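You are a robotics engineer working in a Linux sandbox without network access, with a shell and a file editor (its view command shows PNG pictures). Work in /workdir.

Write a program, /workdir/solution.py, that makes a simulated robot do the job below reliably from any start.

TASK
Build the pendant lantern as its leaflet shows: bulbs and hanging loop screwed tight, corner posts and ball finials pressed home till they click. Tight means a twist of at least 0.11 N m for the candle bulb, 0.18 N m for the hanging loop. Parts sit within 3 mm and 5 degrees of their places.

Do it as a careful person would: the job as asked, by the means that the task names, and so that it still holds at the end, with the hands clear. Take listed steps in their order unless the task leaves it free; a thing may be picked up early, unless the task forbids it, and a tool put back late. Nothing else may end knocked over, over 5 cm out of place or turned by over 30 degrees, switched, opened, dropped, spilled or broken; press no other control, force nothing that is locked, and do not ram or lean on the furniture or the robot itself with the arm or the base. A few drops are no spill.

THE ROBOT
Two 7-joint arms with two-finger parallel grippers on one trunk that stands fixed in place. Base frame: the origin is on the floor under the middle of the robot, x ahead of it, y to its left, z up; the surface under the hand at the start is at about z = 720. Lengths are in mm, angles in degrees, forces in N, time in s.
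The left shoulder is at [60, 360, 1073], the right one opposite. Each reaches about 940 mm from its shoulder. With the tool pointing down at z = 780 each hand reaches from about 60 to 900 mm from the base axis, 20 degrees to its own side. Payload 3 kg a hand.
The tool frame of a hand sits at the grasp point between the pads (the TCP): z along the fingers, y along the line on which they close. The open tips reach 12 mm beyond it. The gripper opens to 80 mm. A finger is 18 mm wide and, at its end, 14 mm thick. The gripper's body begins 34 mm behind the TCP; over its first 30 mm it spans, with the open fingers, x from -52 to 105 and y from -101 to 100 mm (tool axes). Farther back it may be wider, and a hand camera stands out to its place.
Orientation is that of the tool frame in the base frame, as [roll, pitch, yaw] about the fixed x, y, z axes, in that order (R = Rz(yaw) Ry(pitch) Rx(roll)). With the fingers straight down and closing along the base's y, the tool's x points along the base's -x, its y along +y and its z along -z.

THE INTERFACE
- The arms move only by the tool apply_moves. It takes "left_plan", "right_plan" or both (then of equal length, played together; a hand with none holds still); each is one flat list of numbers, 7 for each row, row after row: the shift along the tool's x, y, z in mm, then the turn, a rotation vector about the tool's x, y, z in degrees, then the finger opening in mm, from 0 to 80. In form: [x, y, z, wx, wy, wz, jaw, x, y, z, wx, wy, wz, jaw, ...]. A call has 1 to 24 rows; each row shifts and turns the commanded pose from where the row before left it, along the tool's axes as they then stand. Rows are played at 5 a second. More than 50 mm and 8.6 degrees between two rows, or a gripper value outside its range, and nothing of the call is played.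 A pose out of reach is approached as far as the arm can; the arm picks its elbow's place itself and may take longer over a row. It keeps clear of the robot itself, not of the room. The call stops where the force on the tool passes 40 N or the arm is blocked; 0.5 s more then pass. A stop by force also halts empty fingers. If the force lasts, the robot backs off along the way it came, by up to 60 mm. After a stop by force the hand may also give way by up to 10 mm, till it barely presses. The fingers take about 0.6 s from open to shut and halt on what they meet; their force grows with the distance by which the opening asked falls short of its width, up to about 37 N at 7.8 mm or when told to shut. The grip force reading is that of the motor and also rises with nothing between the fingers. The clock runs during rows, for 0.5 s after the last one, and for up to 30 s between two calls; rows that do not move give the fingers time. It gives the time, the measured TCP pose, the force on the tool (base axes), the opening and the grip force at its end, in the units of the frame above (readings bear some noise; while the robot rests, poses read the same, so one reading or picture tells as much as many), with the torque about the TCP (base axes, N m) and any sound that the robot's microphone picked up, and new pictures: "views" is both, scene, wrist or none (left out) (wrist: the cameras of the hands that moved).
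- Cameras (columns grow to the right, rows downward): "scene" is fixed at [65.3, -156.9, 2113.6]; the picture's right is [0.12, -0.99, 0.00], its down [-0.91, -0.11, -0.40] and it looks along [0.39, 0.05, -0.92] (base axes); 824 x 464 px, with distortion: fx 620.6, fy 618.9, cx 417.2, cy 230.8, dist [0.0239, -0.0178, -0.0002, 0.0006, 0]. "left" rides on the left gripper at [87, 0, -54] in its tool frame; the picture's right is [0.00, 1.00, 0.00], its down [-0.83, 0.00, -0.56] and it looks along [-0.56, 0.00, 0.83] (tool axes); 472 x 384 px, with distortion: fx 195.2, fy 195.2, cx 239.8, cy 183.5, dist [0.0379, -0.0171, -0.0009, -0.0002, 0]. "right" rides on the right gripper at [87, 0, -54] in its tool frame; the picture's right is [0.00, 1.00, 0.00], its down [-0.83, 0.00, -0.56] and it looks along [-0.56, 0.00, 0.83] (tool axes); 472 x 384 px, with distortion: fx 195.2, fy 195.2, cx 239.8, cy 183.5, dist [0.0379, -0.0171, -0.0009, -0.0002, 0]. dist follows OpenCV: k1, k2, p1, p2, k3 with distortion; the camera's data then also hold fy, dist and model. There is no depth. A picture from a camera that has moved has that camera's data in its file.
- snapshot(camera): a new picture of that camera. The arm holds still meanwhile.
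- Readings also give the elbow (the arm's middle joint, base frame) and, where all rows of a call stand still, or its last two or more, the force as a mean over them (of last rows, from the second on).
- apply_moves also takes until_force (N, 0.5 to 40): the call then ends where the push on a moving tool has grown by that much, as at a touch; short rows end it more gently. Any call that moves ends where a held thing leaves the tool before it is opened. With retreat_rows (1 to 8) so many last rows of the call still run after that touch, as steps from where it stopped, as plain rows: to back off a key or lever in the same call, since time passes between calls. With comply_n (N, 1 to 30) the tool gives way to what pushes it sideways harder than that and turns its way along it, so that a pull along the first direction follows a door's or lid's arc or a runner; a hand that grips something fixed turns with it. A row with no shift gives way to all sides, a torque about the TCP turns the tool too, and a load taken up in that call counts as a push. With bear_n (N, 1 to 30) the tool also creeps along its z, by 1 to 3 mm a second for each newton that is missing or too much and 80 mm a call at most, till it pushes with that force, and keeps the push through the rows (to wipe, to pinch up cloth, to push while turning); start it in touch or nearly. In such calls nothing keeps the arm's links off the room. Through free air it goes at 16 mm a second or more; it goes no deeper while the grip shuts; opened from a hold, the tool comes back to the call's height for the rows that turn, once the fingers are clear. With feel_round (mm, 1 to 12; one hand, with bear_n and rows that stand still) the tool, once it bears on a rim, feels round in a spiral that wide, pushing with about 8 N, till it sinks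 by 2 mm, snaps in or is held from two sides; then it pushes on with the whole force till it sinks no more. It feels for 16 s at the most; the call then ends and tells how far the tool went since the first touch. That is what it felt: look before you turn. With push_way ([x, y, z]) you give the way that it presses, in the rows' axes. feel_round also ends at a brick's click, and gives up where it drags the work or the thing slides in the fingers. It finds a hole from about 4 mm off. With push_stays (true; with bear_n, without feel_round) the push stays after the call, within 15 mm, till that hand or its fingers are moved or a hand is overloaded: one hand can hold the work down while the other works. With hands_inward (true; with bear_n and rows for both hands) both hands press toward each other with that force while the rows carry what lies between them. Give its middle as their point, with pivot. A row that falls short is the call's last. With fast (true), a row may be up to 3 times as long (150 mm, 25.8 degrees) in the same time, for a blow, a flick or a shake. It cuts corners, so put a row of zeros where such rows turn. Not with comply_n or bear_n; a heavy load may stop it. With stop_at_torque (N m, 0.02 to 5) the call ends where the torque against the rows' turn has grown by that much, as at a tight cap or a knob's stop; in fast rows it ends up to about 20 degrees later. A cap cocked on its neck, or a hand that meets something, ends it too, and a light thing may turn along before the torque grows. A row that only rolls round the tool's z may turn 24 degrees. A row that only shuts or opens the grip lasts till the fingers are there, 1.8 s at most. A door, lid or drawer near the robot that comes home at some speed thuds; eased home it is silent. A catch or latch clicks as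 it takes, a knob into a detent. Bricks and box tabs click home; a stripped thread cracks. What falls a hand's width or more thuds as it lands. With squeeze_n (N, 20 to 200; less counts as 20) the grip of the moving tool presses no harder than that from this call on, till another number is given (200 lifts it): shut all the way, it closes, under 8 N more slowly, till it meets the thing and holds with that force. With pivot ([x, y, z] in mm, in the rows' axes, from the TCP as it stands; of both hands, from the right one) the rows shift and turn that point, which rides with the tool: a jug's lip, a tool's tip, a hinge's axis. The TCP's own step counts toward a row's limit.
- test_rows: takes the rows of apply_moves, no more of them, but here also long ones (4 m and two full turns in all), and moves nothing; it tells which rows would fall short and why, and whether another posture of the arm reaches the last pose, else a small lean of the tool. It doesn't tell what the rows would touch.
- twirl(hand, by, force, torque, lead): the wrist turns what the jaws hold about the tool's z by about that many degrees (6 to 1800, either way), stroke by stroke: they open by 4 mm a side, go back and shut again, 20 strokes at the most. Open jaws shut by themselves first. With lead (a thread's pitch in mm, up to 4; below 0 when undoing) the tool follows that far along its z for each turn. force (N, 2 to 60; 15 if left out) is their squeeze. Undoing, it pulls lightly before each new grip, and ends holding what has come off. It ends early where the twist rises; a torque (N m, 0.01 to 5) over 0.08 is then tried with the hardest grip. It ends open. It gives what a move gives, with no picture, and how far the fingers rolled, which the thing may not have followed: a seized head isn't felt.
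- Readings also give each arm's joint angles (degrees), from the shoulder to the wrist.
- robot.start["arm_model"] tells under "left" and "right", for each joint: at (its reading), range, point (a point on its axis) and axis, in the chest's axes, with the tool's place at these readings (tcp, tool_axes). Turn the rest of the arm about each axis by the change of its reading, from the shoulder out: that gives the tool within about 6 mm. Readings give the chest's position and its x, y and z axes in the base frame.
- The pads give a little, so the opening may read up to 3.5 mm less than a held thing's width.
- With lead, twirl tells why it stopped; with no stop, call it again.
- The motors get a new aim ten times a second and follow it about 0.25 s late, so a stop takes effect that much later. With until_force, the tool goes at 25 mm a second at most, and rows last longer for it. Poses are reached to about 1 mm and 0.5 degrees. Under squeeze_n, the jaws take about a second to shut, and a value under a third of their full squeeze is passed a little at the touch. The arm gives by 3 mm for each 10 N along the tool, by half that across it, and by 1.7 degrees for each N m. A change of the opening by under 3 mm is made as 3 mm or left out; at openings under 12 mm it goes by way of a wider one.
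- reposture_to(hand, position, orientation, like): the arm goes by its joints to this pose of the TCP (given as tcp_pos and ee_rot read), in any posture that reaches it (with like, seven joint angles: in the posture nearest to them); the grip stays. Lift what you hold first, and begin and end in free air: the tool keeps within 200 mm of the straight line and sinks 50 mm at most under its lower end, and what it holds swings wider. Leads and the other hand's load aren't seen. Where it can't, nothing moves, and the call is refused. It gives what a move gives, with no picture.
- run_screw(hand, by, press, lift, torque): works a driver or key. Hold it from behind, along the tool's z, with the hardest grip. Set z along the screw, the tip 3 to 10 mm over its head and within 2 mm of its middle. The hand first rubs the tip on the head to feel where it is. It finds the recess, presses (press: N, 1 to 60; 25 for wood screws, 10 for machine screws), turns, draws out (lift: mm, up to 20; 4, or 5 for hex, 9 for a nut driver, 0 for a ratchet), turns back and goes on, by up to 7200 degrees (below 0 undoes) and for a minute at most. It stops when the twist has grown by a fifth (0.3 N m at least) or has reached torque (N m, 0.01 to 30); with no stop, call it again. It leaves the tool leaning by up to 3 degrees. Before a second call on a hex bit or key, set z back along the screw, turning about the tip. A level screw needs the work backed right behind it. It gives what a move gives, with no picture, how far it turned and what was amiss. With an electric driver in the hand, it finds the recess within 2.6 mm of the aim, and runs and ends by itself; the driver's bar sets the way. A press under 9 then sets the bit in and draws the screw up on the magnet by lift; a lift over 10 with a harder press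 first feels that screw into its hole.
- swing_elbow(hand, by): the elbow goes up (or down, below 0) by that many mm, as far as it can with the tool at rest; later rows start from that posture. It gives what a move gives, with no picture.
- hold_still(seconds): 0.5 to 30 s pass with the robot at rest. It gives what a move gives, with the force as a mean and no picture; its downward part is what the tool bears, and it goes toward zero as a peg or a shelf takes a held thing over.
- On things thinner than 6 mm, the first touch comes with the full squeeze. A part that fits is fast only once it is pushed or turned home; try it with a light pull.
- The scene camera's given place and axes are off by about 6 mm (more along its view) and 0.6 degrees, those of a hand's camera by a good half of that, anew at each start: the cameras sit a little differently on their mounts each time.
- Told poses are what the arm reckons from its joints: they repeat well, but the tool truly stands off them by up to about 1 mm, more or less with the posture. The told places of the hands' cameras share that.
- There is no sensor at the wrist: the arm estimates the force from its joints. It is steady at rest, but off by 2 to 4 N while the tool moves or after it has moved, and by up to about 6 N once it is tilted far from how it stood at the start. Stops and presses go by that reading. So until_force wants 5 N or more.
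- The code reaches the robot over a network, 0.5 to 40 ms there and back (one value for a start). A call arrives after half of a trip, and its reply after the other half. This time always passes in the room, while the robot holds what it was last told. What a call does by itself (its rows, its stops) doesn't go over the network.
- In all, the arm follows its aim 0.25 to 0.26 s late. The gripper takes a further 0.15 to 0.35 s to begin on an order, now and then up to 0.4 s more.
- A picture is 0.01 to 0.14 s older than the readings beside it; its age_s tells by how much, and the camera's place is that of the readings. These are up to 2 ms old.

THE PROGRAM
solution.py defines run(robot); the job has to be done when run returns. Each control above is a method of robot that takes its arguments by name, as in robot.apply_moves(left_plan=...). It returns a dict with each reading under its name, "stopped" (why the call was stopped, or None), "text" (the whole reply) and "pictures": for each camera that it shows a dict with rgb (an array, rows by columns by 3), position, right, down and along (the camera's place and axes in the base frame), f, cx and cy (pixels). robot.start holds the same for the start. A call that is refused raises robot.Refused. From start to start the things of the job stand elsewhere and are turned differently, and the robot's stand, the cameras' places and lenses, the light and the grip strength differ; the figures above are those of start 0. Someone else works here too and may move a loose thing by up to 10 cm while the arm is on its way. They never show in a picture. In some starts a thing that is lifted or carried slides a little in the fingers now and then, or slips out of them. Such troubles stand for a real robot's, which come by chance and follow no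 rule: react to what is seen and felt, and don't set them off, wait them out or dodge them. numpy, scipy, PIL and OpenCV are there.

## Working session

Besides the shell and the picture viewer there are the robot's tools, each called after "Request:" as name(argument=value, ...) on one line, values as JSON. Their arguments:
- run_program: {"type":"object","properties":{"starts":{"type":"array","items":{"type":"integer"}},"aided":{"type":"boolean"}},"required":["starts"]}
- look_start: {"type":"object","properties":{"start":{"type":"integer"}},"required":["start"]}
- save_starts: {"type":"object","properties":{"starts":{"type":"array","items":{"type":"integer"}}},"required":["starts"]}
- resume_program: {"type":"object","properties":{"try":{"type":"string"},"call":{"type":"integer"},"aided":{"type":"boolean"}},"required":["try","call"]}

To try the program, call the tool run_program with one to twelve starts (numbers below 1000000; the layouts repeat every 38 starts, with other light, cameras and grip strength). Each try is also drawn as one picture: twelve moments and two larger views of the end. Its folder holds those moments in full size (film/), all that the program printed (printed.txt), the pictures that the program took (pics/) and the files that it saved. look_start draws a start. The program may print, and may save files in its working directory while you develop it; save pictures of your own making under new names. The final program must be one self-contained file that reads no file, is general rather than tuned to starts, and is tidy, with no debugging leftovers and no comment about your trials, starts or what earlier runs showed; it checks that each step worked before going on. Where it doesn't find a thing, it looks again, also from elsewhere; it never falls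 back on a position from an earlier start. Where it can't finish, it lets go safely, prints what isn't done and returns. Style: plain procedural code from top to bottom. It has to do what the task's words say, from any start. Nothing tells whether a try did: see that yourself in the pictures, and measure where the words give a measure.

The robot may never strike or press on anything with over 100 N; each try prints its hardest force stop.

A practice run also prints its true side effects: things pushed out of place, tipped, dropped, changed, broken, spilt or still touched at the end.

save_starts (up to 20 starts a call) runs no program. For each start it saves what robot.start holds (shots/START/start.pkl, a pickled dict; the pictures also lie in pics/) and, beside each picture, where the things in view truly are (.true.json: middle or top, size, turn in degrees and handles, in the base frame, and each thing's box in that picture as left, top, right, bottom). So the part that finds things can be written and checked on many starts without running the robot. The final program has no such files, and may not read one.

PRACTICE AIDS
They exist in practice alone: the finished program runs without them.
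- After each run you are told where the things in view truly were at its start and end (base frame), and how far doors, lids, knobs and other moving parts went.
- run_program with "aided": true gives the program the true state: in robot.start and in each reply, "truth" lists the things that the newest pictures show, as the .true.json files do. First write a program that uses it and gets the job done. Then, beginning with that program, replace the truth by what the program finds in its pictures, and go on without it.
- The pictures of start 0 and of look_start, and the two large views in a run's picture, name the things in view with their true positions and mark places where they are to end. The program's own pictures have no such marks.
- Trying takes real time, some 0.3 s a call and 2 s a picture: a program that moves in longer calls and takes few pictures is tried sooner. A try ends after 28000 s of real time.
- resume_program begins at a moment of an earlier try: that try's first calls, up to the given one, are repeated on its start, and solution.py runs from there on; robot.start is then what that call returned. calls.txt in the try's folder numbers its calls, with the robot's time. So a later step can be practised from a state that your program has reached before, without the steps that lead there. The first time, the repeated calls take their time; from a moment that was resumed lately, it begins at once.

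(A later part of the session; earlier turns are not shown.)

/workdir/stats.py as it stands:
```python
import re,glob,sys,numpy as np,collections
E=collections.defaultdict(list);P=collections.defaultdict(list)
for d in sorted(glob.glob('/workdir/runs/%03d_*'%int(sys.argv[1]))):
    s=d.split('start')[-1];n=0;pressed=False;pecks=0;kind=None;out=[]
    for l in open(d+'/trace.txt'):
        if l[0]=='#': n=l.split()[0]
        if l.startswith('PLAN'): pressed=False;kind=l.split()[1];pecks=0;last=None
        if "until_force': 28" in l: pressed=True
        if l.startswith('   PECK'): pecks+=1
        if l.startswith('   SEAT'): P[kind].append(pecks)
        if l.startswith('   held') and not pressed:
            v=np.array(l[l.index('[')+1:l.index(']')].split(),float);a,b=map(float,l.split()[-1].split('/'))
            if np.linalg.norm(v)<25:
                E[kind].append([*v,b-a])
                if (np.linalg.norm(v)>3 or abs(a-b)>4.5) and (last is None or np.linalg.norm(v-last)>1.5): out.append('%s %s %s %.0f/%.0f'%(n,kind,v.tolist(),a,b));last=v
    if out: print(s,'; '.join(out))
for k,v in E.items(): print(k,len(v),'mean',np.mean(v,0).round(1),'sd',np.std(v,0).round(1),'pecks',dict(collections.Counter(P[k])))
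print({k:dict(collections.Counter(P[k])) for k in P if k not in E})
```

Request:
run_program(starts=[3,5,7,8,9,10,11,15,16,17,18,19], aided=true)

```text
start 3: the program ran to its end; ended at 597 s after 332 calls; force stops 0; side effects: none; picture: runs/030_start3/film.png
truly, at the start (base frame, mm): lantern base middle [701.0, -58.0, 765.0], turned 89.0 degrees; drip cup middle [667.0, -227.0, 726.0], turned 23.0 degrees; candle sleeve middle [553.0, -353.0, 747.0], turned 7.0 degrees; drip cup middle [575.0, -164.0, 726.0], turned -176.0 degrees; candle sleeve middle [546.0, 35.0, 747.0], turned 62.0 degrees; drip cup middle [832.0, 28.0, 726.0], turned -72.0 degrees; candle sleeve middle [824.0, -146.0, 747.0], turned 77.0 degrees; lantern roof middle [779.0, 173.0, 756.0], turned -90.0 degrees; crown collar middle [619.0, -298.0, 726.0], turned 50.0 degrees; candle bulb middle [689.0, -433.0, 736.0], turned 78.0 degrees; candle bulb middle [901.0, -283.0, 736.0], turned -84.0 degrees; candle bulb middle [544.0, -263.0, 736.0], turned 151.0 degrees; corner post middle [586.0, 324.0, 825.0], turned -95.0 degrees; ball finial middle [555.0, -117.0, 729.0], turned -62.0 degrees; corner post middle [642.0, 319.0, 825.0], turned -95.0 degrees; ball finial middle [570.0, 135.0, 729.0], turned 141.0 degrees
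truly, at the end (base frame, mm): lantern base middle [701.0, -58.0, 765.0], turned 89.0 degrees; drip cup middle [667.0, -227.0, 726.0], turned 23.0 degrees; candle sleeve middle [553.0, -353.0, 747.0], turned 7.0 degrees; drip cup middle [575.0, -164.0, 726.0], turned -176.0 degrees; candle sleeve middle [546.0, 35.0, 747.0], turned 62.0 degrees; drip cup middle [832.0, 28.0, 726.0], turned -72.0 degrees; candle sleeve middle [821.0, -144.0, 747.0], turned 77.0 degrees; lantern roof middle [779.0, 173.0, 756.0], turned -90.0 degrees; crown collar middle [619.0, -298.0, 726.0], turned 50.0 degrees; candle bulb middle [689.0, -433.0, 736.0], turned 78.0 degrees; candle bulb middle [901.0, -283.0, 736.0], turned -84.0 degrees; candle bulb middle [544.0, -263.0, 736.0], turned 151.0 degrees; corner post middle [586.0, 324.0, 825.0], turned -95.0 degrees; ball finial middle [555.0, -117.0, 729.0], turned -62.0 degrees; corner post middle [642.0, 319.0, 825.0], turned -95.0 degrees; ball finial middle [570.0, 135.0, 729.0], turned 141.0 degrees
Setback: the hand met something on its way to the loop.
Setback: the hand met something on its way to the loop.
Setback: the hand met something on its way to the loop.
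Setback: the hand met something on its way to the loop.
Setback: the hand met something on its way to the loop.
Setback: the hand met something on its way to the loop.
Not built in: 3 x cup, 3 x sleeve, 3 x bulb, 4 x post, 1 x roof, 4 x finial, 1 x collar, 1 x loop.

start 5: the program ran to its end; ended at 1927 s after 910 calls; force stops 1, the hardest at 40 N; side effects: none; picture: runs/030_start5/film.png
truly, at the start (base frame, mm): lantern base middle [627.0, -8.0, 765.0], turned -82.0 degrees; drip cup middle [464.0, 127.0, 726.0], turned 101.0 degrees; candle sleeve middle [702.0, -162.0, 747.0], turned 87.0 degrees; drip cup middle [820.0, -167.0, 726.0], turned 116.0 degrees; candle sleeve middle [762.0, -26.0, 747.0], turned -38.0 degrees; drip cup middle [691.0, -447.0, 726.0], turned -150.0 degrees; candle sleeve middle [443.0, 35.0, 747.0], turned 53.0 degrees; lantern roof middle [660.0, 215.0, 756.0], turned -175.0 degrees; crown collar middle [815.0, -254.0, 726.0], turned -166.0 degrees; candle bulb middle [614.0, -156.0, 736.0], turned -71.0 degrees; candle bulb middle [404.0, -243.0, 736.0], turned -179.0 degrees; candle bulb middle [738.0, -204.0, 736.0], turned -156.0 degrees; corner post middle [592.0, 387.0, 825.0], turned -93.0 degrees; ball finial middle [435.0, -71.0, 729.0], turned 9.0 degrees; corner post middle [648.0, 384.0, 825.0], turned -93.0 degrees; ball finial middle [421.0, 293.0, 729.0], turned -142.0 degrees
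truly, at the end (base frame, mm): lantern base middle [625.0, -9.0, 765.0], turned -81.0 degrees; drip cup middle [613.0, -43.0, 748.0], turned 96.0 degrees; candle sleeve middle [611.0, -43.0, 781.0], turned 97.0 degrees; drip cup middle [602.0, 19.0, 748.0], turned 108.0 degrees; candle sleeve middle [601.0, 20.0, 781.0], turned -44.0 degrees; drip cup middle [661.0, -3.0, 748.0], turned -125.0 degrees; candle sleeve middle [661.0, -4.0, 781.0], turned 46.0 degrees; lantern roof middle [625.0, -9.0, 939.0], turned -171.0 degrees; crown collar middle [625.0, -10.0, 961.0], turned -172.0 degrees; candle bulb middle [602.0, 20.0, 837.0], turned 171.0 degrees; candle bulb middle [612.0, -43.0, 837.0], turned -71.0 degrees; candle bulb middle [662.0, -3.0, 837.0], turned 153.0 degrees; corner post middle [686.0, 75.0, 826.0], turned -81.0 degrees; ball finial middle [686.0, 75.0, 928.0], turned 70.0 degrees; corner post middle [709.0, -69.0, 826.0], turned -80.0 degrees; ball finial middle [709.0, -69.0, 928.0], turned -93.0 degrees
The lantern is built.

start 7: the program ran to its end; ended at 1308 s after 661 calls; force stops 2, the hardest at 45 N; side effects: none; picture: runs/030_start7/film.png
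truly, at the start (base frame, mm): lantern base middle [680.0, -81.0, 765.0], turned -92.0 degrees; drip cup middle [545.0, -8.0, 726.0], turned -22.0 degrees; candle sleeve middle [679.0, -237.0, 747.0], turned 24.0 degrees; drip cup middle [792.0, -242.0, 726.0], turned 81.0 degrees; candle sleeve middle [527.0, -81.0, 747.0], turned -148.0 degrees; drip cup middle [709.0, -463.0, 726.0], turned -157.0 degrees; candle sleeve middle [496.0, -140.0, 747.0], turned 1.0 degrees; lantern roof middle [716.0, 162.0, 756.0], turned -87.0 degrees; crown collar middle [809.0, -77.0, 726.0], turned 19.0 degrees; candle bulb middle [624.0, -370.0, 736.0], turned -38.0 degrees; candle bulb middle [563.0, -235.0, 736.0], turned -145.0 degrees; candle bulb middle [902.0, -370.0, 736.0], turned -99.0 degrees; corner post middle [605.0, 321.0, 825.0], turned -93.0 degrees; ball finial middle [585.0, 157.0, 729.0], turned 22.0 degrees; corner post middle [661.0, 318.0, 825.0], turned -93.0 degrees; ball finial middle [507.0, 101.0, 729.0], turned -77.0 degrees
truly, at the end (base frame, mm): lantern base middle [679.0, -81.0, 765.0], turned -92.0 degrees; drip cup middle [662.0, -48.0, 748.0], turned -24.0 degrees; candle sleeve middle [717.0, -82.0, 781.0], turned 22.0 degrees; drip cup middle [660.0, -112.0, 748.0], turned 78.0 degrees; candle sleeve middle [660.0, -113.0, 781.0], turned -151.0 degrees; drip cup middle [716.0, -82.0, 748.0], turned -160.0 degrees; candle sleeve middle [662.0, -48.0, 781.0], turned -1.0 degrees; lantern roof middle [716.0, 162.0, 756.0], turned -87.0 degrees; crown collar middle [621.0, -471.0, 726.0], turned 109.0 degrees; candle bulb middle [660.0, -112.0, 837.0], turned -67.0 degrees; candle bulb middle [716.0, -82.0, 837.0], turned -68.0 degrees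; candle bulb middle [662.0, -48.0, 837.0], turned 143.0 degrees; corner post middle [749.0, -156.0, 826.0], turned -92.0 degrees; ball finial middle [585.0, 157.0, 729.0], turned 22.0 degrees; corner post middle [733.0, 241.0, 737.0], turned -94.0 degrees; ball finial middle [507.0, 101.0, 729.0], turned -77.0 degrees
Setback: the post does not go onto its place.
Setback: the left hand fell short.
Setback: the left hand fell short.
Setback: stopped in row 3 (left hand): the force on the tool passed its limit at 40 N (the readings are from after the stop); the commanded pose is now the measured one.
Setback: the left hand fell short.
Setback: the left hand fell short.
Setback: stopped in row 4 (left hand): the force on the tool passed its limit at 45 N (the readings are from after the stop); the commanded pose is now the measured one.
Not built in: 2 x post, 1 x roof, 4 x finial, 1 x collar, 1 x loop.

start 8: the program ran to its end; ended at 1679 s after 912 calls; force stops 0; side effects: ln base on the floor; ln post rack on the floor; ln post0 on the floor; ln post1 on the floor; ln post3 on the floor; picture: runs/030_start8/film.png
truly, at the start (base frame, mm): lantern base middle [570.0, -77.0, 765.0], turned -94.0 degrees; drip cup middle [625.0, -319.0, 726.0], turned 27.0 degrees; candle sleeve middle [387.0, 18.0, 747.0], turned 135.0 degrees; drip cup middle [448.0, -234.0, 726.0], turned -67.0 degrees; candle sleeve middle [737.0, -446.0, 747.0], turned -100.0 degrees; drip cup middle [746.0, -379.0, 726.0], turned -67.0 degrees; candle sleeve middle [504.0, -545.0, 747.0], turned -83.0 degrees; lantern roof middle [594.0, 125.0, 756.0], turned -90.0 degrees; crown collar middle [474.0, -317.0, 726.0], turned 93.0 degrees; candle bulb middle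 [740.0, -501.0, 736.0], turned 18.0 degrees; candle bulb middle [384.0, -155.0, 736.0], turned -44.0 degrees; candle bulb middle [737.0, -134.0, 736.0], turned 149.0 degrees; corner post middle [522.0, 268.0, 825.0], turned -83.0 degrees; ball finial middle [433.0, 118.0, 729.0], turned 157.0 degrees; corner post middle [578.0, 275.0, 825.0], turned -83.0 degrees; ball finial middle [440.0, 259.0, 729.0], turned 125.0 degrees
truly, at the end (base frame, mm): lantern roof middle [594.0, 125.0, 756.0], turned -90.0 degrees; crown collar middle [474.0, -317.0, 726.0], turned 93.0 degrees; ball finial middle [433.0, 118.0, 729.0], turned 157.0 degrees; ball finial middle [440.0, 259.0, 729.0], turned 125.0 degrees; ball finial middle [433.0, 197.0, 729.0], turned -167.0 degrees; ball finial middle [427.0, 61.0, 729.0], turned -67.0 degrees; hanging loop middle [530.0, -228.0, 729.0], turned -153.0 degrees; louvre middle [495.0, -738.0, 809.0], turned -90.0 degrees; louvre middle [495.0, -790.0, 809.0], turned -90.0 degrees; louvre middle [595.0, -738.0, 809.0], turned -90.0 degrees; louvre middle [495.0, -842.0, 809.0], turned -90.0 degrees; bulb block middle [555.0, -420.0, 732.0], turned -90.0 degrees; louvre middle [595.0, -790.0, 809.0], turned -90.0 degrees; louvre middle [595.0, -842.0, 809.0], turned -90.0 degrees
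Setback: the left hand fell short.
Setback: the post slipped out of the fingers.
Setback: the base is not to be seen.
Setback: the base is not to be seen.
Setback: the base is not to be seen.
Setback: the left hand fell short.
Not built in: 4 x post, 1 x roof, 4 x finial, 1 x collar, 1 x loop.

start 9: the program ran to its end; ended at 1793 s after 969 calls; force stops 0; side effects: none; picture: runs/030_start9/film.png
truly, at the start (base frame, mm): lantern base middle [725.0, -4.0, 765.0], turned -81.0 degrees; drip cup middle [553.0, -22.0, 726.0], turned -179.0 degrees; candle sleeve middle [691.0, -231.0, 747.0], turned 180.0 degrees; drip cup middle [878.0, -206.0, 726.0], turned 178.0 degrees; candle sleeve middle [647.0, -155.0, 747.0], turned 9.0 degrees; drip cup middle [609.0, -250.0, 726.0], turned -135.0 degrees; candle sleeve middle [714.0, -411.0, 747.0], turned 85.0 degrees; lantern roof middle [801.0, 215.0, 756.0], turned -88.0 degrees; crown collar middle [701.0, -154.0, 726.0], turned -19.0 degrees; candle bulb middle [811.0, -200.0, 736.0], turned -60.0 degrees; candle bulb middle [745.0, -178.0, 736.0], turned -71.0 degrees; candle bulb middle [773.0, -443.0, 736.0], turned -94.0 degrees; corner post middle [675.0, 363.0, 825.0], turned -81.0 degrees; ball finial middle [526.0, 278.0, 729.0], turned 40.0 degrees; corner post middle [730.0, 372.0, 825.0], turned -81.0 degrees; ball finial middle [579.0, -127.0, 729.0], turned 32.0 degrees
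truly, at the end (base frame, mm): lantern base middle [723.0, -5.0, 765.0], turned -80.0 degrees; drip cup middle [760.0, 1.0, 748.0], turned 176.0 degrees; candle sleeve middle [760.0, 0.0, 781.0], turned 174.0 degrees; drip cup middle [700.0, 23.0, 748.0], turned 172.0 degrees; candle sleeve middle [710.0, -40.0, 781.0], turned 4.0 degrees; drip cup middle [710.0, -40.0, 748.0], turned -124.0 degrees; candle sleeve middle [699.0, 23.0, 781.0], turned 80.0 degrees; lantern roof middle [723.0, -5.0, 939.0], turned -80.0 degrees; crown collar middle [701.0, -154.0, 726.0], turned -19.0 degrees; candle bulb middle [700.0, 23.0, 837.0], turned 169.0 degrees; candle bulb middle [711.0, -40.0, 837.0], turned -67.0 degrees; candle bulb middle [760.0, 1.0, 837.0], turned -56.0 degrees; corner post middle [808.0, -65.0, 826.0], turned -80.0 degrees; ball finial middle [808.0, -65.0, 929.0], turned -91.0 degrees; corner post middle [639.0, 54.0, 826.0], turned 10.0 degrees; ball finial middle [579.0, -127.0, 729.0], turned 32.0 degrees
Setback: a cup is no longer where it was.
Setback: the post slipped out of the fingers.
Setback: no hand has room over the finial.
Setback: no hand has room over the finial.
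Setback: no hand has room over the finial.
Setback: no hand has room over the finial.
Setback: no hand has room over the finial.
Setback: no hand has room over the finial.
Not built in: 4 x finial, 1 x collar, 1 x loop.

start 10: the program ran to its end; ended at 2491 s after 1237 calls; force stops 0; side effects: none; picture: runs/030_start10/film.png
truly, at the start (base frame, mm): lantern base middle [675.0, 0.0, 765.0], turned -90.0 degrees; drip cup middle [858.0, -191.0, 726.0], turned 20.0 degrees; candle sleeve middle [463.0, 155.0, 747.0], turned 20.0 degrees; drip cup middle [565.0, -408.0, 726.0], turned -108.0 degrees; candle sleeve middle [832.0, -100.0, 747.0], turned 34.0 degrees; drip cup middle [490.0, -86.0, 726.0], turned -110.0 degrees; candle sleeve middle [480.0, -181.0, 747.0], turned -143.0 degrees; lantern roof middle [624.0, 219.0, 756.0], turned -94.0 degrees; crown collar middle [761.0, -148.0, 726.0], turned 169.0 degrees; candle bulb middle [477.0, -38.0, 735.0], turned 154.0 degrees; candle bulb middle [678.0, -238.0, 736.0], turned -43.0 degrees; candle bulb middle [722.0, -404.0, 736.0], turned 24.0 degrees; corner post middle [582.0, 373.0, 825.0], turned -89.0 degrees; ball finial middle [492.0, 372.0, 729.0], turned -142.0 degrees; corner post middle [638.0, 374.0, 825.0], turned -89.0 degrees; ball finial middle [518.0, 79.0, 729.0], turned 82.0 degrees
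truly, at the end (base frame, mm): lantern base middle [674.0, -1.0, 765.0], turned -90.0 degrees; drip cup middle [655.0, 31.0, 748.0], turned 19.0 degrees; candle sleeve middle [710.0, -1.0, 781.0], turned 20.0 degrees; drip cup middle [656.0, -33.0, 748.0], turned -113.0 degrees; candle sleeve middle [654.0, 31.0, 781.0], turned 30.0 degrees; drip cup middle [711.0, -1.0, 748.0], turned -95.0 degrees; candle sleeve middle [656.0, -33.0, 781.0], turned -141.0 degrees; lantern roof middle [674.0, -1.0, 939.0], turned -90.0 degrees; crown collar middle [674.0, -2.0, 961.0], turned 169.0 degrees; candle bulb middle [711.0, -1.0, 837.0], turned -168.0 degrees; candle bulb middle [655.0, 31.0, 837.0], turned 159.0 degrees; candle bulb middle [655.0, -33.0, 837.0], turned -65.0 degrees; corner post middle [747.0, -74.0, 826.0], turned -90.0 degrees; ball finial middle [600.0, 72.0, 928.0], turned 72.0 degrees; corner post middle [746.0, 72.0, 826.0], turned -90.0 degrees; ball finial middle [601.0, -74.0, 928.0], turned 7.0 degrees
Setback: a cup is no longer where it was.
Setback: the lantern is no longer where it was.
Setback: the post slipped out of the fingers.
Setback: the fingers did not close on the post.
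Setback: the lantern is no longer where it was.
Setback: the lantern is no longer where it was.
Setback: the lantern is no longer where it was.
The lantern is built.

start 11: the program ran to its end; ended at 2020 s after 1201 calls; force stops 0; side effects: none; picture: runs/030_start11/film.png
truly, at the start (base frame, mm): lantern base middle [716.0, -47.0, 765.0], turned 179.0 degrees; drip cup middle [512.0, 45.0, 726.0], turned -102.0 degrees; candle sleeve middle [659.0, -433.0, 747.0], turned 8.0 degrees; drip cup middle [529.0, -140.0, 726.0], turned -20.0 degrees; candle sleeve middle [661.0, -201.0, 747.0], turned 46.0 degrees; drip cup middle [917.0, -309.0, 726.0], turned 30.0 degrees; candle sleeve middle [590.0, -137.0, 747.0], turned -12.0 degrees; lantern roof middle [675.0, 159.0, 756.0], turned -168.0 degrees; crown collar middle [590.0, -69.0, 726.0], turned 129.0 degrees; candle bulb middle [770.0, -231.0, 736.0], turned -89.0 degrees; candle bulb middle [857.0, -203.0, 736.0], turned 70.0 degrees; candle bulb middle [761.0, -415.0, 736.0], turned 105.0 degrees; corner post middle [591.0, 334.0, 825.0], turned -92.0 degrees; ball finial middle [591.0, -213.0, 729.0], turned -56.0 degrees; corner post middle [647.0, 332.0, 825.0], turned -92.0 degrees; ball finial middle [501.0, -23.0, 729.0], turned -111.0 degrees
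truly, at the end (base frame, mm): lantern base middle [715.0, -48.0, 765.0], turned 179.0 degrees; drip cup middle [715.0, -84.0, 748.0], turned -89.0 degrees; candle sleeve middle [748.0, -31.0, 781.0], turned 6.0 degrees; drip cup middle [747.0, -30.0, 748.0], turned -2.0 degrees; candle sleeve middle [715.0, -85.0, 781.0], turned 44.0 degrees; drip cup middle [684.0, -29.0, 748.0], turned 27.0 degrees; candle sleeve middle [683.0, -29.0, 781.0], turned -14.0 degrees; lantern roof middle [675.0, 159.0, 756.0], turned -168.0 degrees; crown collar middle [590.0, -69.0, 726.0], turned 129.0 degrees; candle bulb middle [714.0, -85.0, 837.0], turned -66.0 degrees; candle bulb middle [748.0, -30.0, 837.0], turned -157.0 degrees; candle bulb middle [684.0, -28.0, 837.0], turned 171.0 degrees; corner post middle [583.0, 349.0, 762.0], turned -30.0 degrees; ball finial middle [591.0, -213.0, 729.0], turned -56.0 degrees; corner post middle [648.0, 344.0, 825.0], turned -97.0 degrees; ball finial middle [501.0, -23.0, 729.0], turned -111.0 degrees
Setback: stopped in row 6 (right hand): the held thing left the tool; the commanded pose is now the measured one.
Setback: the cup slipped out of the fingers.
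Setback: the lantern is no longer where it was.
Setback: the hand met something on its way to the bulb.
Setback: the post does not sit right.
Setback: the post does not go onto its place.
Setback: something is in the way of setting the post down.
Setback: something is in the way of setting the post down.
Setback: something is in the way of setting the post down.
Setback: something is in the way of setting the post down.
Setback: something is in the way of setting the post down.
Setback: something is in the way of setting the post down.
Not built in: 3 x post, 1 x roof, 4 x finial, 1 x collar, 1 x loop.

start 15: the program ran to its end; ended at 2239 s after 1119 calls; force stops 0; side effects: none; picture: runs/030_start15/film.png
truly, at the start (base frame, mm): lantern base middle [616.0, -170.0, 765.0], turned -88.0 degrees; drip cup middle [457.0, 4.0, 726.0], turned 76.0 degrees; candle sleeve middle [432.0, -379.0, 747.0], turned 44.0 degrees; drip cup middle [458.0, -576.0, 726.0], turned -24.0 degrees; candle sleeve middle [551.0, -558.0, 747.0], turned 39.0 degrees; drip cup middle [766.0, -113.0, 726.0], turned 38.0 degrees; candle sleeve middle [668.0, -296.0, 747.0], turned 50.0 degrees; lantern roof middle [700.0, 36.0, 756.0], turned 90.0 degrees; crown collar middle [808.0, -478.0, 726.0], turned -25.0 degrees; candle bulb middle [810.0, -362.0, 736.0], turned -53.0 degrees; candle bulb middle [586.0, -348.0, 736.0], turned 0.0 degrees; candle bulb middle [810.0, -236.0, 736.0], turned -77.0 degrees; corner post middle [605.0, 206.0, 825.0], turned -79.0 degrees; ball finial middle [439.0, -71.0, 729.0], turned 84.0 degrees; corner post middle [660.0, 217.0, 825.0], turned -79.0 degrees; ball finial middle [499.0, -304.0, 729.0], turned 102.0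 degrees
truly, at the end (base frame, mm): lantern base middle [615.0, -172.0, 765.0], turned -87.0 degrees; drip cup middle [651.0, -169.0, 748.0], turned 78.0 degrees; drip cup middle [598.0, -204.0, 748.0], turned -22.0 degrees; candle sleeve middle [598.0, -205.0, 781.0], turned 42.0 degrees; drip cup middle [595.0, -141.0, 748.0], turned 25.0 degrees; candle sleeve middle [652.0, -171.0, 781.0], turned 37.0 degrees; lantern roof middle [614.0, -172.0, 939.0], turned 92.0 degrees; crown collar middle [615.0, -172.0, 961.0], turned -23.0 degrees; candle bulb middle [597.0, -204.0, 837.0], turned -93.0 degrees; candle bulb middle [652.0, -170.0, 837.0], turned -78.0 degrees; candle bulb middle [595.0, -140.0, 837.0], turned 150.0 degrees; corner post middle [691.0, -241.0, 826.0], turned -87.0 degrees; ball finial middle [691.0, -241.0, 928.0], turned 141.0 degrees; corner post middle [545.0, -248.0, 826.0], turned -87.0 degrees; ball finial middle [684.0, -96.0, 928.0], turned 70.0 degrees; corner post middle [684.0, -96.0, 826.0], turned -88.0 degrees
Setback: the finial slipped out of the fingers.
Setback: the finial slipped out of the fingers.
Setback: the hand met something on its way to the loop.
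Setback: the hand met something on its way to the loop.
Setback: the hand met something on its way to the loop.
The lantern is built.

start 16: the program ran to its end; ended at 499 s after 338 calls; force stops 0; side effects: none; picture: runs/030_start16/film.png
truly, at the start (base frame, mm): lantern base middle [685.0, 66.0, 765.0], turned -94.0 degrees; drip cup middle [495.0, -194.0, 726.0], turned 8.0 degrees; candle sleeve middle [804.0, -188.0, 747.0], turned 110.0 degrees; drip cup middle [885.0, -203.0, 726.0], turned -153.0 degrees; candle sleeve middle [714.0, -117.0, 747.0], turned -168.0 degrees; drip cup middle [870.0, -84.0, 726.0], turned 97.0 degrees; candle sleeve middle [723.0, -382.0, 747.0], turned 133.0 degrees; lantern roof middle [681.0, 268.0, 756.0], turned -94.0 degrees; crown collar middle [551.0, -103.0, 726.0], turned 174.0 degrees; candle bulb middle [897.0, -123.0, 735.0], turned -83.0 degrees; candle bulb middle [810.0, -289.0, 736.0], turned -70.0 degrees; candle bulb middle [724.0, -194.0, 736.0], turned 27.0 degrees; corner post middle [533.0, 435.0, 825.0], turned -93.0 degrees; ball finial middle [489.0, 79.0, 729.0], turned 42.0 degrees; corner post middle [589.0, 432.0, 825.0], turned -93.0 degrees; ball finial middle [533.0, -9.0, 729.0], turned -175.0 degrees
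truly, at the end (base frame, mm): lantern base middle [685.0, 66.0, 765.0], turned -94.0 degrees; drip cup middle [723.0, 63.0, 748.0], turned 5.0 degrees; candle sleeve middle [797.0, -188.0, 747.0], turned 109.0 degrees; drip cup middle [665.0, 36.0, 748.0], turned -142.0 degrees; candle sleeve middle [714.0, -117.0, 747.0], turned -168.0 degrees; drip cup middle [870.0, -84.0, 726.0], turned 97.0 degrees; candle sleeve middle [723.0, -382.0, 747.0], turned 133.0 degrees; lantern roof middle [681.0, 268.0, 756.0], turned -94.0 degrees; crown collar middle [551.0, -103.0, 726.0], turned 174.0 degrees; candle bulb middle [897.0, -123.0, 735.0], turned -83.0 degrees; candle bulb middle [810.0, -289.0, 736.0], turned -70.0 degrees; candle bulb middle [724.0, -194.0, 736.0], turned 27.0 degrees; corner post middle [533.0, 435.0, 825.0], turned -93.0 degrees; ball finial middle [489.0, 79.0, 729.0], turned 42.0 degrees; corner post middle [589.0, 432.0, 825.0], turned -93.0 degrees; ball finial middle [533.0, -9.0, 729.0], turned -175.0 degrees
Setback: no cup is within reach.
Setback: no cup is within reach.
Setback: no cup is within reach.
Setback: no cup is within reach.
Setback: no cup is within reach.
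Setback: no cup is within reach.
Not built in: 1 x cup, 3 x sleeve, 3 x bulb, 4 x post, 1 x roof, 4 x finial, 1 x collar, 1 x loop.

start 17: the program ran to its end; ended at 1132 s after 598 calls; force stops 0; side effects: none; picture: runs/030_start17/film.png
truly, at the start (base frame, mm): lantern base middle [744.0, 14.0, 765.0], turned 89.0 degrees; drip cup middle [494.0, -243.0, 726.0], turned -30.0 degrees; candle sleeve middle [613.0, -97.0, 747.0], turned 29.0 degrees; drip cup middle [573.0, 164.0, 726.0], turned -30.0 degrees; candle sleeve middle [486.0, -15.0, 747.0], turned 126.0 degrees; drip cup middle [635.0, -255.0, 726.0], turned -89.0 degrees; candle sleeve middle [763.0, -404.0, 747.0], turned 134.0 degrees; lantern roof middle [726.0, 213.0, 756.0], turned -91.0 degrees; crown collar middle [536.0, -133.0, 726.0], turned 18.0 degrees; candle bulb middle [606.0, 19.0, 736.0], turned 56.0 degrees; candle bulb middle [843.0, -124.0, 736.0], turned -147.0 degrees; candle bulb middle [703.0, -416.0, 736.0], turned -34.0 degrees; corner post middle [610.0, 361.0, 825.0], turned -89.0 degrees; ball finial middle [621.0, 87.0, 729.0], turned -55.0 degrees; corner post middle [665.0, 362.0, 825.0], turned -89.0 degrees; ball finial middle [524.0, -73.0, 729.0], turned 16.0 degrees
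truly, at the end (base frame, mm): lantern base middle [743.0, 14.0, 765.0], turned 88.0 degrees; drip cup middle [707.0, 15.0, 748.0], turned -32.0 degrees; candle sleeve middle [760.0, -20.0, 781.0], turned 27.0 degrees; drip cup middle [763.0, 44.0, 748.0], turned -31.0 degrees; candle sleeve middle [763.0, 46.0, 781.0], turned 124.0 degrees; drip cup middle [761.0, -19.0, 748.0], turned -91.0 degrees; candle sleeve middle [706.0, 14.0, 781.0], turned 133.0 degrees; lantern roof middle [726.0, 213.0, 756.0], turned -91.0 degrees; crown collar middle [536.0, -133.0, 726.0], turned 18.0 degrees; candle bulb middle [761.0, -19.0, 837.0], turned -67.0 degrees; candle bulb middle [843.0, -124.0, 736.0], turned -147.0 degrees; candle bulb middle [703.0, -416.0, 736.0], turned -34.0 degrees; corner post middle [610.0, 361.0, 825.0], turned -89.0 degrees; ball finial middle [621.0, 87.0, 729.0], turned -55.0 degrees; corner post middle [665.0, 362.0, 825.0], turned -89.0 degrees; ball finial middle [524.0, -73.0, 729.0], turned 16.0 degrees
Setback: the hand met something on its way to the bulb.
Setback: the hand met something on its way to the bulb.
Setback: the hand met something on its way to the bulb.
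Setback: the hand met something on its way to the bulb.
Setback: the hand met something on its way to the bulb.
Setback: the hand met something on its way to the bulb.
Not built in: 2 x bulb, 4 x post, 1 x roof, 4 x finial, 1 x collar, 1 x loop.

start 18: the program ran to its end; ended at 1610 s after 873 calls; force stops 1, the hardest at 42 N; side effects: ln post1 on the floor; picture: runs/030_start18/film.png
truly, at the start (base frame, mm): lantern base middle [621.0, -149.0, 765.0], turned 106.0 degrees; drip cup middle [765.0, -253.0, 726.0], turned -115.0 degrees; candle sleeve middle [479.0, -352.0, 747.0], turned 96.0 degrees; drip cup middle [538.0, -328.0, 726.0], turned 114.0 degrees; candle sleeve middle [598.0, -304.0, 747.0], turned 63.0 degrees; drip cup middle [626.0, -543.0, 726.0], turned -161.0 degrees; candle sleeve middle [600.0, -358.0, 747.0], turned 128.0 degrees; lantern roof middle [705.0, 65.0, 756.0], turned -90.0 degrees; crown collar middle [848.0, -140.0, 726.0], turned -162.0 degrees; candle bulb middle [858.0, -394.0, 736.0], turned 149.0 degrees; candle bulb middle [731.0, -292.0, 736.0], turned 81.0 degrees; candle bulb middle [745.0, -387.0, 736.0], turned 61.0 degrees; corner post middle [603.0, 224.0, 825.0], turned -97.0 degrees; ball finial middle [486.0, 223.0, 729.0], turned 64.0 degrees; corner post middle [659.0, 217.0, 825.0], turned -97.0 degrees; ball finial middle [558.0, -14.0, 729.0], turned -97.0 degrees
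truly, at the end (base frame, mm): lantern base middle [603.0, -89.0, 765.0], turned 65.0 degrees; drip cup middle [633.0, -68.0, 748.0], turned -154.0 degrees; candle sleeve middle [569.0, -73.0, 781.0], turned 94.0 degrees; drip cup middle [569.0, -72.0, 748.0], turned 99.0 degrees; candle sleeve middle [606.0, -125.0, 781.0], turned 35.0 degrees; drip cup middle [606.0, -125.0, 748.0], turned 177.0 degrees; candle sleeve middle [633.0, -67.0, 781.0], turned 95.0 degrees; lantern roof middle [723.0, 90.0, 756.0], turned -90.0 degrees; candle bulb middle [569.0, -73.0, 837.0], turned -136.0 degrees; candle bulb middle [606.0, -126.0, 837.0], turned -104.0 degrees; candle bulb middle [633.0, -68.0, 837.0], turned 105.0 degrees; corner post middle [638.0, -186.0, 826.0], turned 155.0 degrees; corner post middle [552.0, 135.0, 6.0], turned 119.0 degrees; corner post middle [725.0, 252.0, 726.0], turned 9.0 degrees; corner post middle [506.0, -124.0, 826.0], turned -114.0 degrees; hanging loop middle [864.0, -282.0, 729.0], turned 59.0 degrees
Setback: the post slipped out of the fingers.
Setback: stopped in row 6 (left hand): the force on the tool passed its limit at 42 N (the readings are from after the stop); the commanded pose is now the measured one.
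Setback: something is in the way of setting the post down.
Setback: something is in the way of setting the post down.
Setback: the lantern is no longer where it was.
Setback: the post slipped out of the fingers.
Not built in: 3 x post, 1 x roof, 4 x finial, 1 x collar, 1 x loop.

start 19: the program ran to its end; ended at 1676 s after 920 calls; force stops 0; side effects: none; picture: runs/030_start19/film.png
truly, at the start (base frame, mm): lantern base middle [565.0, -121.0, 765.0], turned 99.0 degrees; drip cup middle [390.0, -399.0, 726.0], turned -144.0 degrees; candle sleeve middle [735.0, -189.0, 747.0], turned 19.0 degrees; drip cup middle [726.0, -405.0, 726.0], turned -70.0 degrees; candle sleeve middle [474.0, -532.0, 747.0], turned -60.0 degrees; drip cup middle [432.0, 30.0, 726.0], turned -7.0 degrees; candle sleeve middle [437.0, -332.0, 747.0], turned -139.0 degrees; lantern roof middle [590.0, 141.0, 756.0], turned -86.0 degrees; crown collar middle [364.0, -293.0, 726.0], turned 157.0 degrees; candle bulb middle [694.0, -259.0, 736.0], turned 81.0 degrees; candle bulb middle [385.0, -462.0, 735.0], turned -84.0 degrees; candle bulb middle [526.0, -304.0, 736.0], turned 93.0 degrees; corner post middle [532.0, 283.0, 825.0], turned -89.0 degrees; ball finial middle [719.0, 42.0, 729.0], turned 8.0 degrees; corner post middle [588.0, 284.0, 825.0], turned -89.0 degrees; ball finial middle [388.0, -178.0, 729.0], turned -89.0 degrees
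truly, at the end (base frame, mm): lantern base middle [563.0, -121.0, 765.0], turned 99.0 degrees; drip cup middle [527.0, -127.0, 748.0], turned 180.0 degrees; candle sleeve middle [586.0, -150.0, 781.0], turned 13.0 degrees; drip cup middle [577.0, -87.0, 748.0], turned -76.0 degrees; candle sleeve middle [576.0, -87.0, 781.0], turned -66.0 degrees; drip cup middle [586.0, -150.0, 748.0], turned 2.0 degrees; candle sleeve middle [527.0, -127.0, 781.0], turned -129.0 degrees; lantern roof middle [590.0, 141.0, 756.0], turned -86.0 degrees; crown collar middle [364.0, -293.0, 726.0], turned 157.0 degrees; candle bulb middle [586.0, -150.0, 837.0], turned -28.0 degrees; candle bulb middle [527.0, -127.0, 837.0], turned 24.0 degrees; candle bulb middle [577.0, -87.0, 837.0], turned 139.0 degrees; corner post middle [647.0, -182.0, 826.0], turned -81.0 degrees; ball finial middle [719.0, 42.0, 729.0], turned 8.0 degrees; corner post middle [624.0, -38.0, 826.0], turned -81.0 degrees; ball finial middle [388.0, -178.0, 729.0], turned -89.0 degrees
Setback: the post slipped out of the fingers.
Setback: no post is within reach.
Setback: no post is within reach.
Setback: no post is within reach.
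Setback: no post is within reach.
Setback: no post is within reach.
Not built in: 1 x post, 1 x roof, 4 x finial, 1 x collar, 1 x loop.
```

```bash
cd /workdir && cat seg.sh; for s in 7 8 9 10 11 18 19; do echo "== $s"; awk '/^#/{n=$1} /^SETBACK/{print n, substr($0,9,70), substr($0,length($0)-55)}' runs/030_start$s/trace.txt | head -7; done
```

```text
#!/bin/bash
# seg.sh run start from to [width]: trace lines between call numbers
awk -v a=$3 -v b=$4 '/^#/{n=substr($1,2)+0} n>=a&&n<=b' /workdir/runs/$(printf %03d $1)_start$2/trace.txt | grep -v ' [rl] 1  ' | sed "s/ q \[[^]]*\]//; s/stopped in row//; s/([a-z]* hand): the force on the tool changed by as much as was asked[^{]*/FORCE /; s/{'until_force': /uf/; s/{'squeeze_n': 200}/jaw/; s/\(look [0-9]*\) .*/\1/; s/  */ /g; s/\[ /[/g; s/ \]/]/g" | cut -c1-${5:-200}
== 7
#634 the post does not go onto its place ['build', 'build_in', 'bring', 'tr ace ['build', 'build_in', 'bring', 'transfer', 'insert']
#637 the left hand fell short ['build', 'look_over', 'free_hand', 'set_down _hand', 'set_down', 'travel', 'make_way', 'go_if_clear']
#640 the left hand fell short ['build', 'look_over', 'free_hand', 'set_down _hand', 'set_down', 'travel', 'make_way', 'go_if_clear']
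#643 stopped in row 3 (left hand): the force on the tool passed its limit a _hand', 'set_down', 'travel', 'make_way', 'go_if_clear']
#646 the left hand fell short ['build', 'look_over', 'free_hand', 'set_down _hand', 'set_down', 'travel', 'make_way', 'go_if_clear']
#649 the left hand fell short ['build', 'look_over', 'free_hand', 'set_down _hand', 'set_down', 'travel', 'make_way', 'go_if_clear']
== 8
#474 the left hand fell short ['build', 'build_in', 'bring', 'transfer', 'i ransfer', 'insert', 'travel', 'make_way', 'go_if_clear']
#477 the post slipped out of the fingers ['build', 'look_over', 'free_hand' 'set_down', 'travel', 'make_way', 'go_if_clear', 'play']
#520 the base is not to be seen ['build', 'look_over', 'take_stock'] e is not to be seen ['build', 'look_over', 'take_stock']
#561 the base is not to be seen ['build', 'look_over', 'take_stock'] e is not to be seen ['build', 'look_over', 'take_stock']
#602 the base is not to be seen ['build', 'look_over', 'take_stock'] e is not to be seen ['build', 'look_over', 'take_stock']
#907 the left hand fell short ['build', 'build_in', 'bring', 'transfer', 't 'transfer', 'take', 'travel', 'make_way', 'go_if_clear']
== 9
#115 a cup is no longer where it was ['build', 'build_in', 'bring', 'transf , 'build_in', 'bring', 'transfer', 'take', 'look_again']
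#537 the post slipped out of the fingers ['build', 'build_in', 'bring', 'tr heck_load', 'travel', 'make_way', 'go_if_clear', 'play']
#759 no hand has room over the finial ['build', 'build_in', 'press_on_top', al ['build', 'build_in', 'press_on_top', 'widest_sweep']
#801 no hand has room over the finial ['build', 'build_in', 'press_on_top', al ['build', 'build_in', 'press_on_top', 'widest_sweep']
#842 no hand has room over the finial ['build', 'build_in', 'press_on_top', al ['build', 'build_in', 'press_on_top', 'widest_sweep']
#882 no hand has room over the finial ['build', 'build_in', 'press_on_top', al ['build', 'build_in', 'press_on_top', 'widest_sweep']
#923 no hand has room over the finial ['build', 'build_in', 'press_on_top', al ['build', 'build_in', 'press_on_top', 'widest_sweep']
== 10
#84 a cup is no longer where it was ['build', 'build_in', 'bring', 'transf , 'build_in', 'bring', 'transfer', 'take', 'look_again']
#372 the lantern is no longer where it was ['build', 'build_in', 'bring', ' build_in', 'bring', 'transfer', 'insert', 'sight_mouth']
#592 the post slipped out of the fingers ['build', 'build_in', 'bring', 'tr heck_load', 'travel', 'make_way', 'go_if_clear', 'play']
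#701 the fingers did not close on the post ['build', 'build_in', 'bring', ' d', 'build_in', 'bring', 'transfer', 'take', 'close_on']
#761 the lantern is no longer where it was ['build', 'build_in', 'bring', ' build_in', 'bring', 'transfer', 'insert', 'sight_mouth']
#823 the lantern is no longer where it was ['build', 'build_in', 'bring', ' build_in', 'bring', 'transfer', 'insert', 'sight_mouth']
#886 the lantern is no longer where it was ['build', 'build_in', 'bring', ' build_in', 'bring', 'transfer', 'insert', 'sight_mouth']
== 11
#117 stopped in row 6 (right hand): the held thing left the tool; the comma build', 'build_in', 'bring', 'transfer', 'rise', 'move']
#118 the cup slipped out of the fingers ['build', 'look_over', 'free_hand', uild', 'look_over', 'free_hand', 'rise', 'move', 'play']
#381 the lantern is no longer where it was ['build', 'build_in', 'bring', ' build_in', 'bring', 'transfer', 'insert', 'sight_mouth']
#434 the hand met something on its way to the bulb ['build', 'build_in', 'b d', 'build_in', 'bring', 'transfer', 'take', 'close_on']
#636 the post does not sit right ['build', 'build_in', 'check_seat'] t does not sit right ['build', 'build_in', 'check_seat']
#836 the post does not go onto its place ['build', 'build_in', 'bring', 'tr ace ['build', 'build_in', 'bring', 'transfer', 'insert']
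#896 something is in the way of setting the post down ['build', 'look_over' ost down ['build', 'look_over', 'free_hand', 'set_down']
== 18
#460 the post slipped out of the fingers ['build', 'build_in', 'bring', 'tr heck_load', 'travel', 'make_way', 'go_if_clear', 'play']
#560 stopped in row 6 (left hand): the force on the tool passed its limit a ng', 'transfer', 'insert', 'peck_in', 'peck_in', 'move']
#629 something is in the way of setting the post down ['build', 'look_over' ost down ['build', 'look_over', 'free_hand', 'set_down']
#708 something is in the way of setting the post down ['build', 'look_over' ost down ['build', 'look_over', 'free_hand', 'set_down']
#866 the lantern is no longer where it was ['build', 'build_in', 'bring', ' build_in', 'bring', 'transfer', 'insert', 'sight_mouth']
#869 the post slipped out of the fingers ['build', 'look_over', 'free_hand' 'set_down', 'travel', 'make_way', 'go_if_clear', 'play']
== 19
#713 the post slipped out of the fingers ['build', 'build_in', 'bring', 'tr , 'insert', 'travel', 'make_way', 'go_if_clear', 'play']
#756 no post is within reach ['build', 'build_in', 'bring'] K no post is within reach ['build', 'build_in', 'bring']
#796 no post is within reach ['build', 'build_in', 'bring'] K no post is within reach ['build', 'build_in', 'bring']
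#836 no post is within reach ['build', 'build_in', 'bring'] K no post is within reach ['build', 'build_in', 'bring']
#876 no post is within reach ['build', 'build_in', 'bring'] K no post is within reach ['build', 'build_in', 'bring']
#917 no post is within reach ['build', 'build_in', 'bring'] K no post is within reach ['build', 'build_in', 'bring']
```

```bash
cd /workdir && cat > sb.sh <<'E'
#!/bin/bash
# sb.sh run [starts]: setbacks
r=$(printf %03d $1); shift
for d in $(if [ $# = 0 ]; then ls -dv runs/${r}_*; else for s in "$@"; do echo runs/${r}_start$s; done; fi); do
echo "== $d: $(awk '/^#/{n=$1} /^SETBACK/{s=$0; sub(/ \[.*/,"",s); print n, substr(s,9,48)}' $d/trace.txt | sed 's/the //g' | tr '\n' ';')"; done
E
chmod +x sb.sh; ./seg.sh 30 8 458 478 170; echo; ./seg.sh 30 9 528 537 170; echo; ./seg.sh 30 18 452 460 170
```

```text
#458 t998 l 2 [636.9 -155.5 918.4] [-183.7 0.1 0.3] F [0.7 -0.1 -0.7] w 11.1 33.4 
#459 t1001 l 7 uf7.0} [636.8 -155.3 911.6] [-183.6 0. 0.4] F [0.2 0.2 2.3] w 11.1 32.9 7 FORCE 
#460 t1002 l 4 uf7.0} [637.3 -155.7 911.6] [-183.6 0.1 0.4] F [1. 0.3 0.8] w 11.1 33.4 3 FORCE 
#461 t1003 l 2 [636.7 -155.3 920.5] [-183.6 0.1 0.4] F [0. 0.6 -1.7] w 11.1 33.2 
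#463 t1005 l 7 uf7.0} [637.7 -153.4 911.4] [-183.7 -0.1 0.2] F [0.6 0.4 4.5] w 11.1 33.6 
#464 t1006 l 4 uf7.0} [638.3 -153.8 911.6] [-183.6 -0.3 0.1] F [0.2 0.3 2.3] w 11.1 33.1 3 FORCE 
#465 t1007 l 2 [637.2 -152.8 920.3] [-183.6 -0.3 -0.] F [-0.1 0. -2.8] w 11.1 33.2 
#466 t1008 l 2 [638. -155.4 919.2] [-183.6 0.2 0.] F [0.7 1.4 0.3] w 11.1 33.2 
#467 t1010 l 7 uf7.0} [638.1 -155.5 911.8] [-183.6 0.4 0.] F [-0.4 1. 4.1] w 11.1 33.2 
#468 t1011 l 4 uf7.0} [637.5 -155.5 910.3] [-183.6 0.4 -0.1] F [-2.7 2.7 1.2] w 11.1 32.5 3 FORCE {'heard': 'snap'}
#469 t1012 l 2 [637.9 -154.9 914.2] [-183.6 0.2 -0.1] F [-0.6 1.8 -11.3] w 11.1 33.3 
 PECKS post 9 False
#470 t1013 l 2 [637.6 -155.1 929.6] [-183.6 0.3 0.1] F [-1.1 1. -14.] w 11.2 33.2 
#471 t1015 l 5 [583.4 -211.7 953.4] [-184.5 0.2 0.4] F [2.8 0.9 -10.4] w 11.2 32.7 
#473 look 82
 held post true-belief in tool [-99.1 -474.1 56.] tilt 0.2/0.0
 fit post seen_grip moved [-0. -0.3 -0.] [0.3 0. -0.] agree 0.19 
 fit post seen_grip moved [1.5 -0.5 3.6] [-1.2 -39.7 -2.6] agree 0.25 
#474 t1017 l 5 [642.4 -161.1 950.9] [-182.9 1.2 2.] F [14.2 -16.8 15.3] w 12.0 33.1 
SETBACK the left hand fell short ['build', 'build_in', 'bring', 'transfer', 'insert', 'travel', 'make_way', 'go_if_clear']
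#475 t1018 r 4 jaw [378.6 -559.9 1078.8] [-30. -0.1 -0.1] F [-2.3 -1. -0.2] w 49.1 0.1 
#476 t1020 l 4 [638.1 -156.5 959.] [-183.1 0.1 1.] F [-0.3 -1.1 -15.4] w 12.2 32.6 
#477 t1027 l 24 [637.4 281.5 1096.9] [-171.3 -0.1 -0.7] F [1.1 -1.3 0.8] w 0.0 24.1 24 (left hand): the held thing left the tool; the commanded pose is now the measured o
SETBACK the post slipped out of the fingers ['build', 'look_over', 'free_hand', 'set_down', 'travel', 'make_way', 'go_if_clear', 'play']
#478 t1029 r 4 jaw [378.5 -559.7 1079.] [-30.1 -0.1 -0.1] F [-0.2 -0.5 -1.8] w 49.1 0.1 {'heard': 'thud, thud, thud, thud'}

#529 look 97
 fit post look_again moved [-0. -0.2 -0.] [-0.1 0.2 -0.3] agree 0.93 ERR [-0.6 -0.1 0.2] tilt 0.3/0.0
#530 t1168 l 4 jaw [731. 372.4 939.9] [9.2 0.6 -0.1] F [1.3 0.5 -0.8] w 29.0 0.1 
#532 t1171 l 8 uf10.0} [731.2 371.5 894.4] [9.2 0.6 -0.1] F [0.3 0.4 -0.7] w 29.0 0.0 
#533 t1173 l 4 jaw [731.3 371.7 894.6] [9.2 0.6 -0.1] F [0.2 0.9 -0.3] w 12.0 42.4 
#534 t1175 l 6 [731.4 372.2 939.6] [9.2 0.6 -0.] F [1.8 0.2 -1.6] w 5.0 42.0 
#536 look 98
 held post true-belief in tool [-1. 0. 25.3] tilt 0.6/0.0
#537 t1178 l 24 [612. 267.3 942.4] [9.3 -0.2 0.3] F [0.3 -0.1 -1.6] w 0.0 32.2 10 (left hand): the held thing left the tool; the commanded pose is now the measured one 
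SETBACK the post slipped out of the fingers ['build', 'build_in', 'bring', 'transfer', 'insert', 'check_load', 'travel', 'make_way', 'go_if_clear', 'play']

#452 look 84
 fit post look_again moved [0.2 0.1 -0.] [-0.1 -0.1 1.] agree 0.90 ERR [-0.2 0.3 0.2] tilt 0.1/0.0
#453 t1038 l 4 jaw [658.8 217.2 938.6] [-8.8 0. -0.4] F [-1.8 -0.3 1.1] w 28.5 0.1 
#455 t1041 l 8 uf10.0} [658.5 216.6 894.2] [-7.9 0.3 -0.1] F [-0.3 -0.4 1.6] w 28.5 0.0 
#456 t1043 l 4 jaw [658.4 217.1 894.] [-7.9 0.3 -0.1] F [1.1 -0.5 1.2] w 12.0 38.2 
#457 t1045 l 6 [658.4 217.3 939.4] [-7.9 0.3 0.] F [0.2 -0.9 -0.6] w 12.0 38.4 
#459 look 85
 held post true-belief in tool [-0.4 -0.1 -0.5] tilt 0.3/0.0
#460 t1050 l 24 [516.1 31.7 940.5] [4.2 -0.2 0.2] F [-1.2 -1.3 0.2] w 0.0 25.7 14 (left hand): the held thing left the tool; the commanded pose is now the measured one 
SETBACK the post slipped out of the fingers ['build', 'build_in', 'bring', 'transfer', 'insert', 'check_load', 'travel', 'make_way', 'go_if_clear', 'play']
```

```bash
cd /workdir && python3 stats.py 30 | cut -c1-900; ./seg.sh 30 8 412 432 150 | grep -v "fit base"
```

```text
10 #490 bulb [-3.4, 0.4, 1.1] 0/2
11 #203 cup [-1.3, 0.1, 3.6] 0/2; #206 cup [-2.7, -0.2, 2.3] 0/2; #373 bulb [-3.4, 0.2, 0.8] 97/97; #557 bulb [-3.2, -0.6, 0.8] 98/97
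19 #428 bulb [1.7, -0.6, 2.0] 91/84; #437 bulb [1.4, 0.8, 2.6] 0/7
5 #81 cup [-0.4, 0.0, 4.2] 0/0
9 #378 bulb [-3.0, -0.3, 0.4] 0/3
cup 128 mean [-0.1 -0.1  0.2 -0. ] sd [0.6 0.4 0.6 0.4] pecks {1: 32}
sleeve 126 mean [ 0.1 -0.1 -0.   0.1] sd [0.5 0.4 0.3 0.4] pecks {1: 28, 2: 2}
bulb 127 mean [-0.5 -0.1  1.   1.1] sd [1.8 0.5 0.8 1.9] pecks {1: 27, 3: 1}
post 49 mean [ 0.5  0.1 -0.2 -0.1] sd [0.6 0.4 0.3 0.3] pecks {1: 27}
roof 16 mean [ 0.1 -0.1 -0.5 -0.2] sd [0.3 0.4 0.3 0.1] pecks {1: 4}
finial 34 mean [ 0.6 -0.1 -0.   1.6] sd [0.6 0.4 0.7 0.8] pecks {1: 11, 3: 1}
collar 12 mean [ 0.6 -0.  -0.4 -0.2] sd [0.4 0.3 0.5 0.1] pecks {1: 4}
{'loop': {1: 3}}
#412 t909 r 2 [553.6 -43.2 851.6] [128. 0.1 0.1] F [-0.4 -1.5 -1.2] w 46.5 0.0 
#413 t922 r twirl {'by': 178.0, 'force': 15, 'lead': 2.5, 'torque': 0.22} [553.2 -43. 851.7] [120.9 0.1 0.2] F [0.5 0.3 -0.4] w 46.1 0.0 the twist at 
#414 t923 r 4 jaw [553.2 -43. 851.7] [120.9 0.1 0.2] F [0.4 0.3 -0.5] w 49.1 0.0 
#415 t925 r 6 [553. -43.1 897.1] [121. 0.1 0.2] F [1.2 1. -2.] w 49.1 0.1 
#417 look 76
 fit bulb check_seat moved [-0.3 0.1 1.6] [0. 0.1 -0.] agree 0.95 ERR [-0.1 -0.2 2.7] tilt 0.1/0.0
 SEAT bulb [-0.4 0.1 1.6] 0.95
CHECKPOINT 417 post
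PLAN post left [633.6 282.5 728.] tilt 0.1 dir -38 yaw 10.4 pick [-169.6 -0.1 -0.1] to [638.4 -155.2 730.] [-183.8 -0. -0.]
#418 t940 r 24 [378.3 -559.5 1078.8] [-30.1 -0.1 -0.1] F [-0.6 0.2 -0.5] w 49.1 0.0 
#419 t940 r 2 [378.6 -559.2 1078.7] [-30.1 -0.1 -0.1] F [-0.8 0.2 -0.5] w 49.1 0.0 
#420 t948 l 24 [606.1 313.1 997.8] [-147.5 -0.1 -0.] F [-1.6 0.4 0.] w 28.3 0.0 
#421 t949 l 7 [634.1 282.5 938.6] [-169.7 -0.1 -0.2] F [1.1 0.4 0.2] w 28.3 0.1 
#423 look 77
 fit post look_again moved [-1.1 -0.9 -0.] [-0.1 -0. -1.6] agree 1.00 
#424 t952 l 4 jaw [634.1 282.4 938.8] [-169.7 -0.1 -0.2] F [1.2 0.4 0.2] w 28.3 0.1 
#426 t954 l 8 uf10.0} [632.6 281.6 893.9] [-171.2 0.1 0.2] F [0.1 -0.2 1.2] w 28.3 0.1 
#427 t956 l 4 jaw [632.7 281.6 894.] [-171.2 0.1 0.2] F [0.1 -0.2 1.2] w 12.0 32.9 
#428 t958 l 6 [632.4 281.3 938.7] [-171.2 0.1 0.2] F [0.9 0.5 -2.4] w 11.1 33.1 
#430 look 78
 held post true-belief in tool [-55.1 -2.8 44.8] tilt 0.2/0.0
#431 t970 l 24 [559.3 -129.9 1081.4] [-182.7 0.1 0.] F [0.6 -0.7 -0.5] w 11.1 33.0 
#432 t973 l 10 [581.1 -211.8 951.2] [-184. -0. 0.] F [-0.4 -0.8 -1.4] w 11.1 33.2 
```

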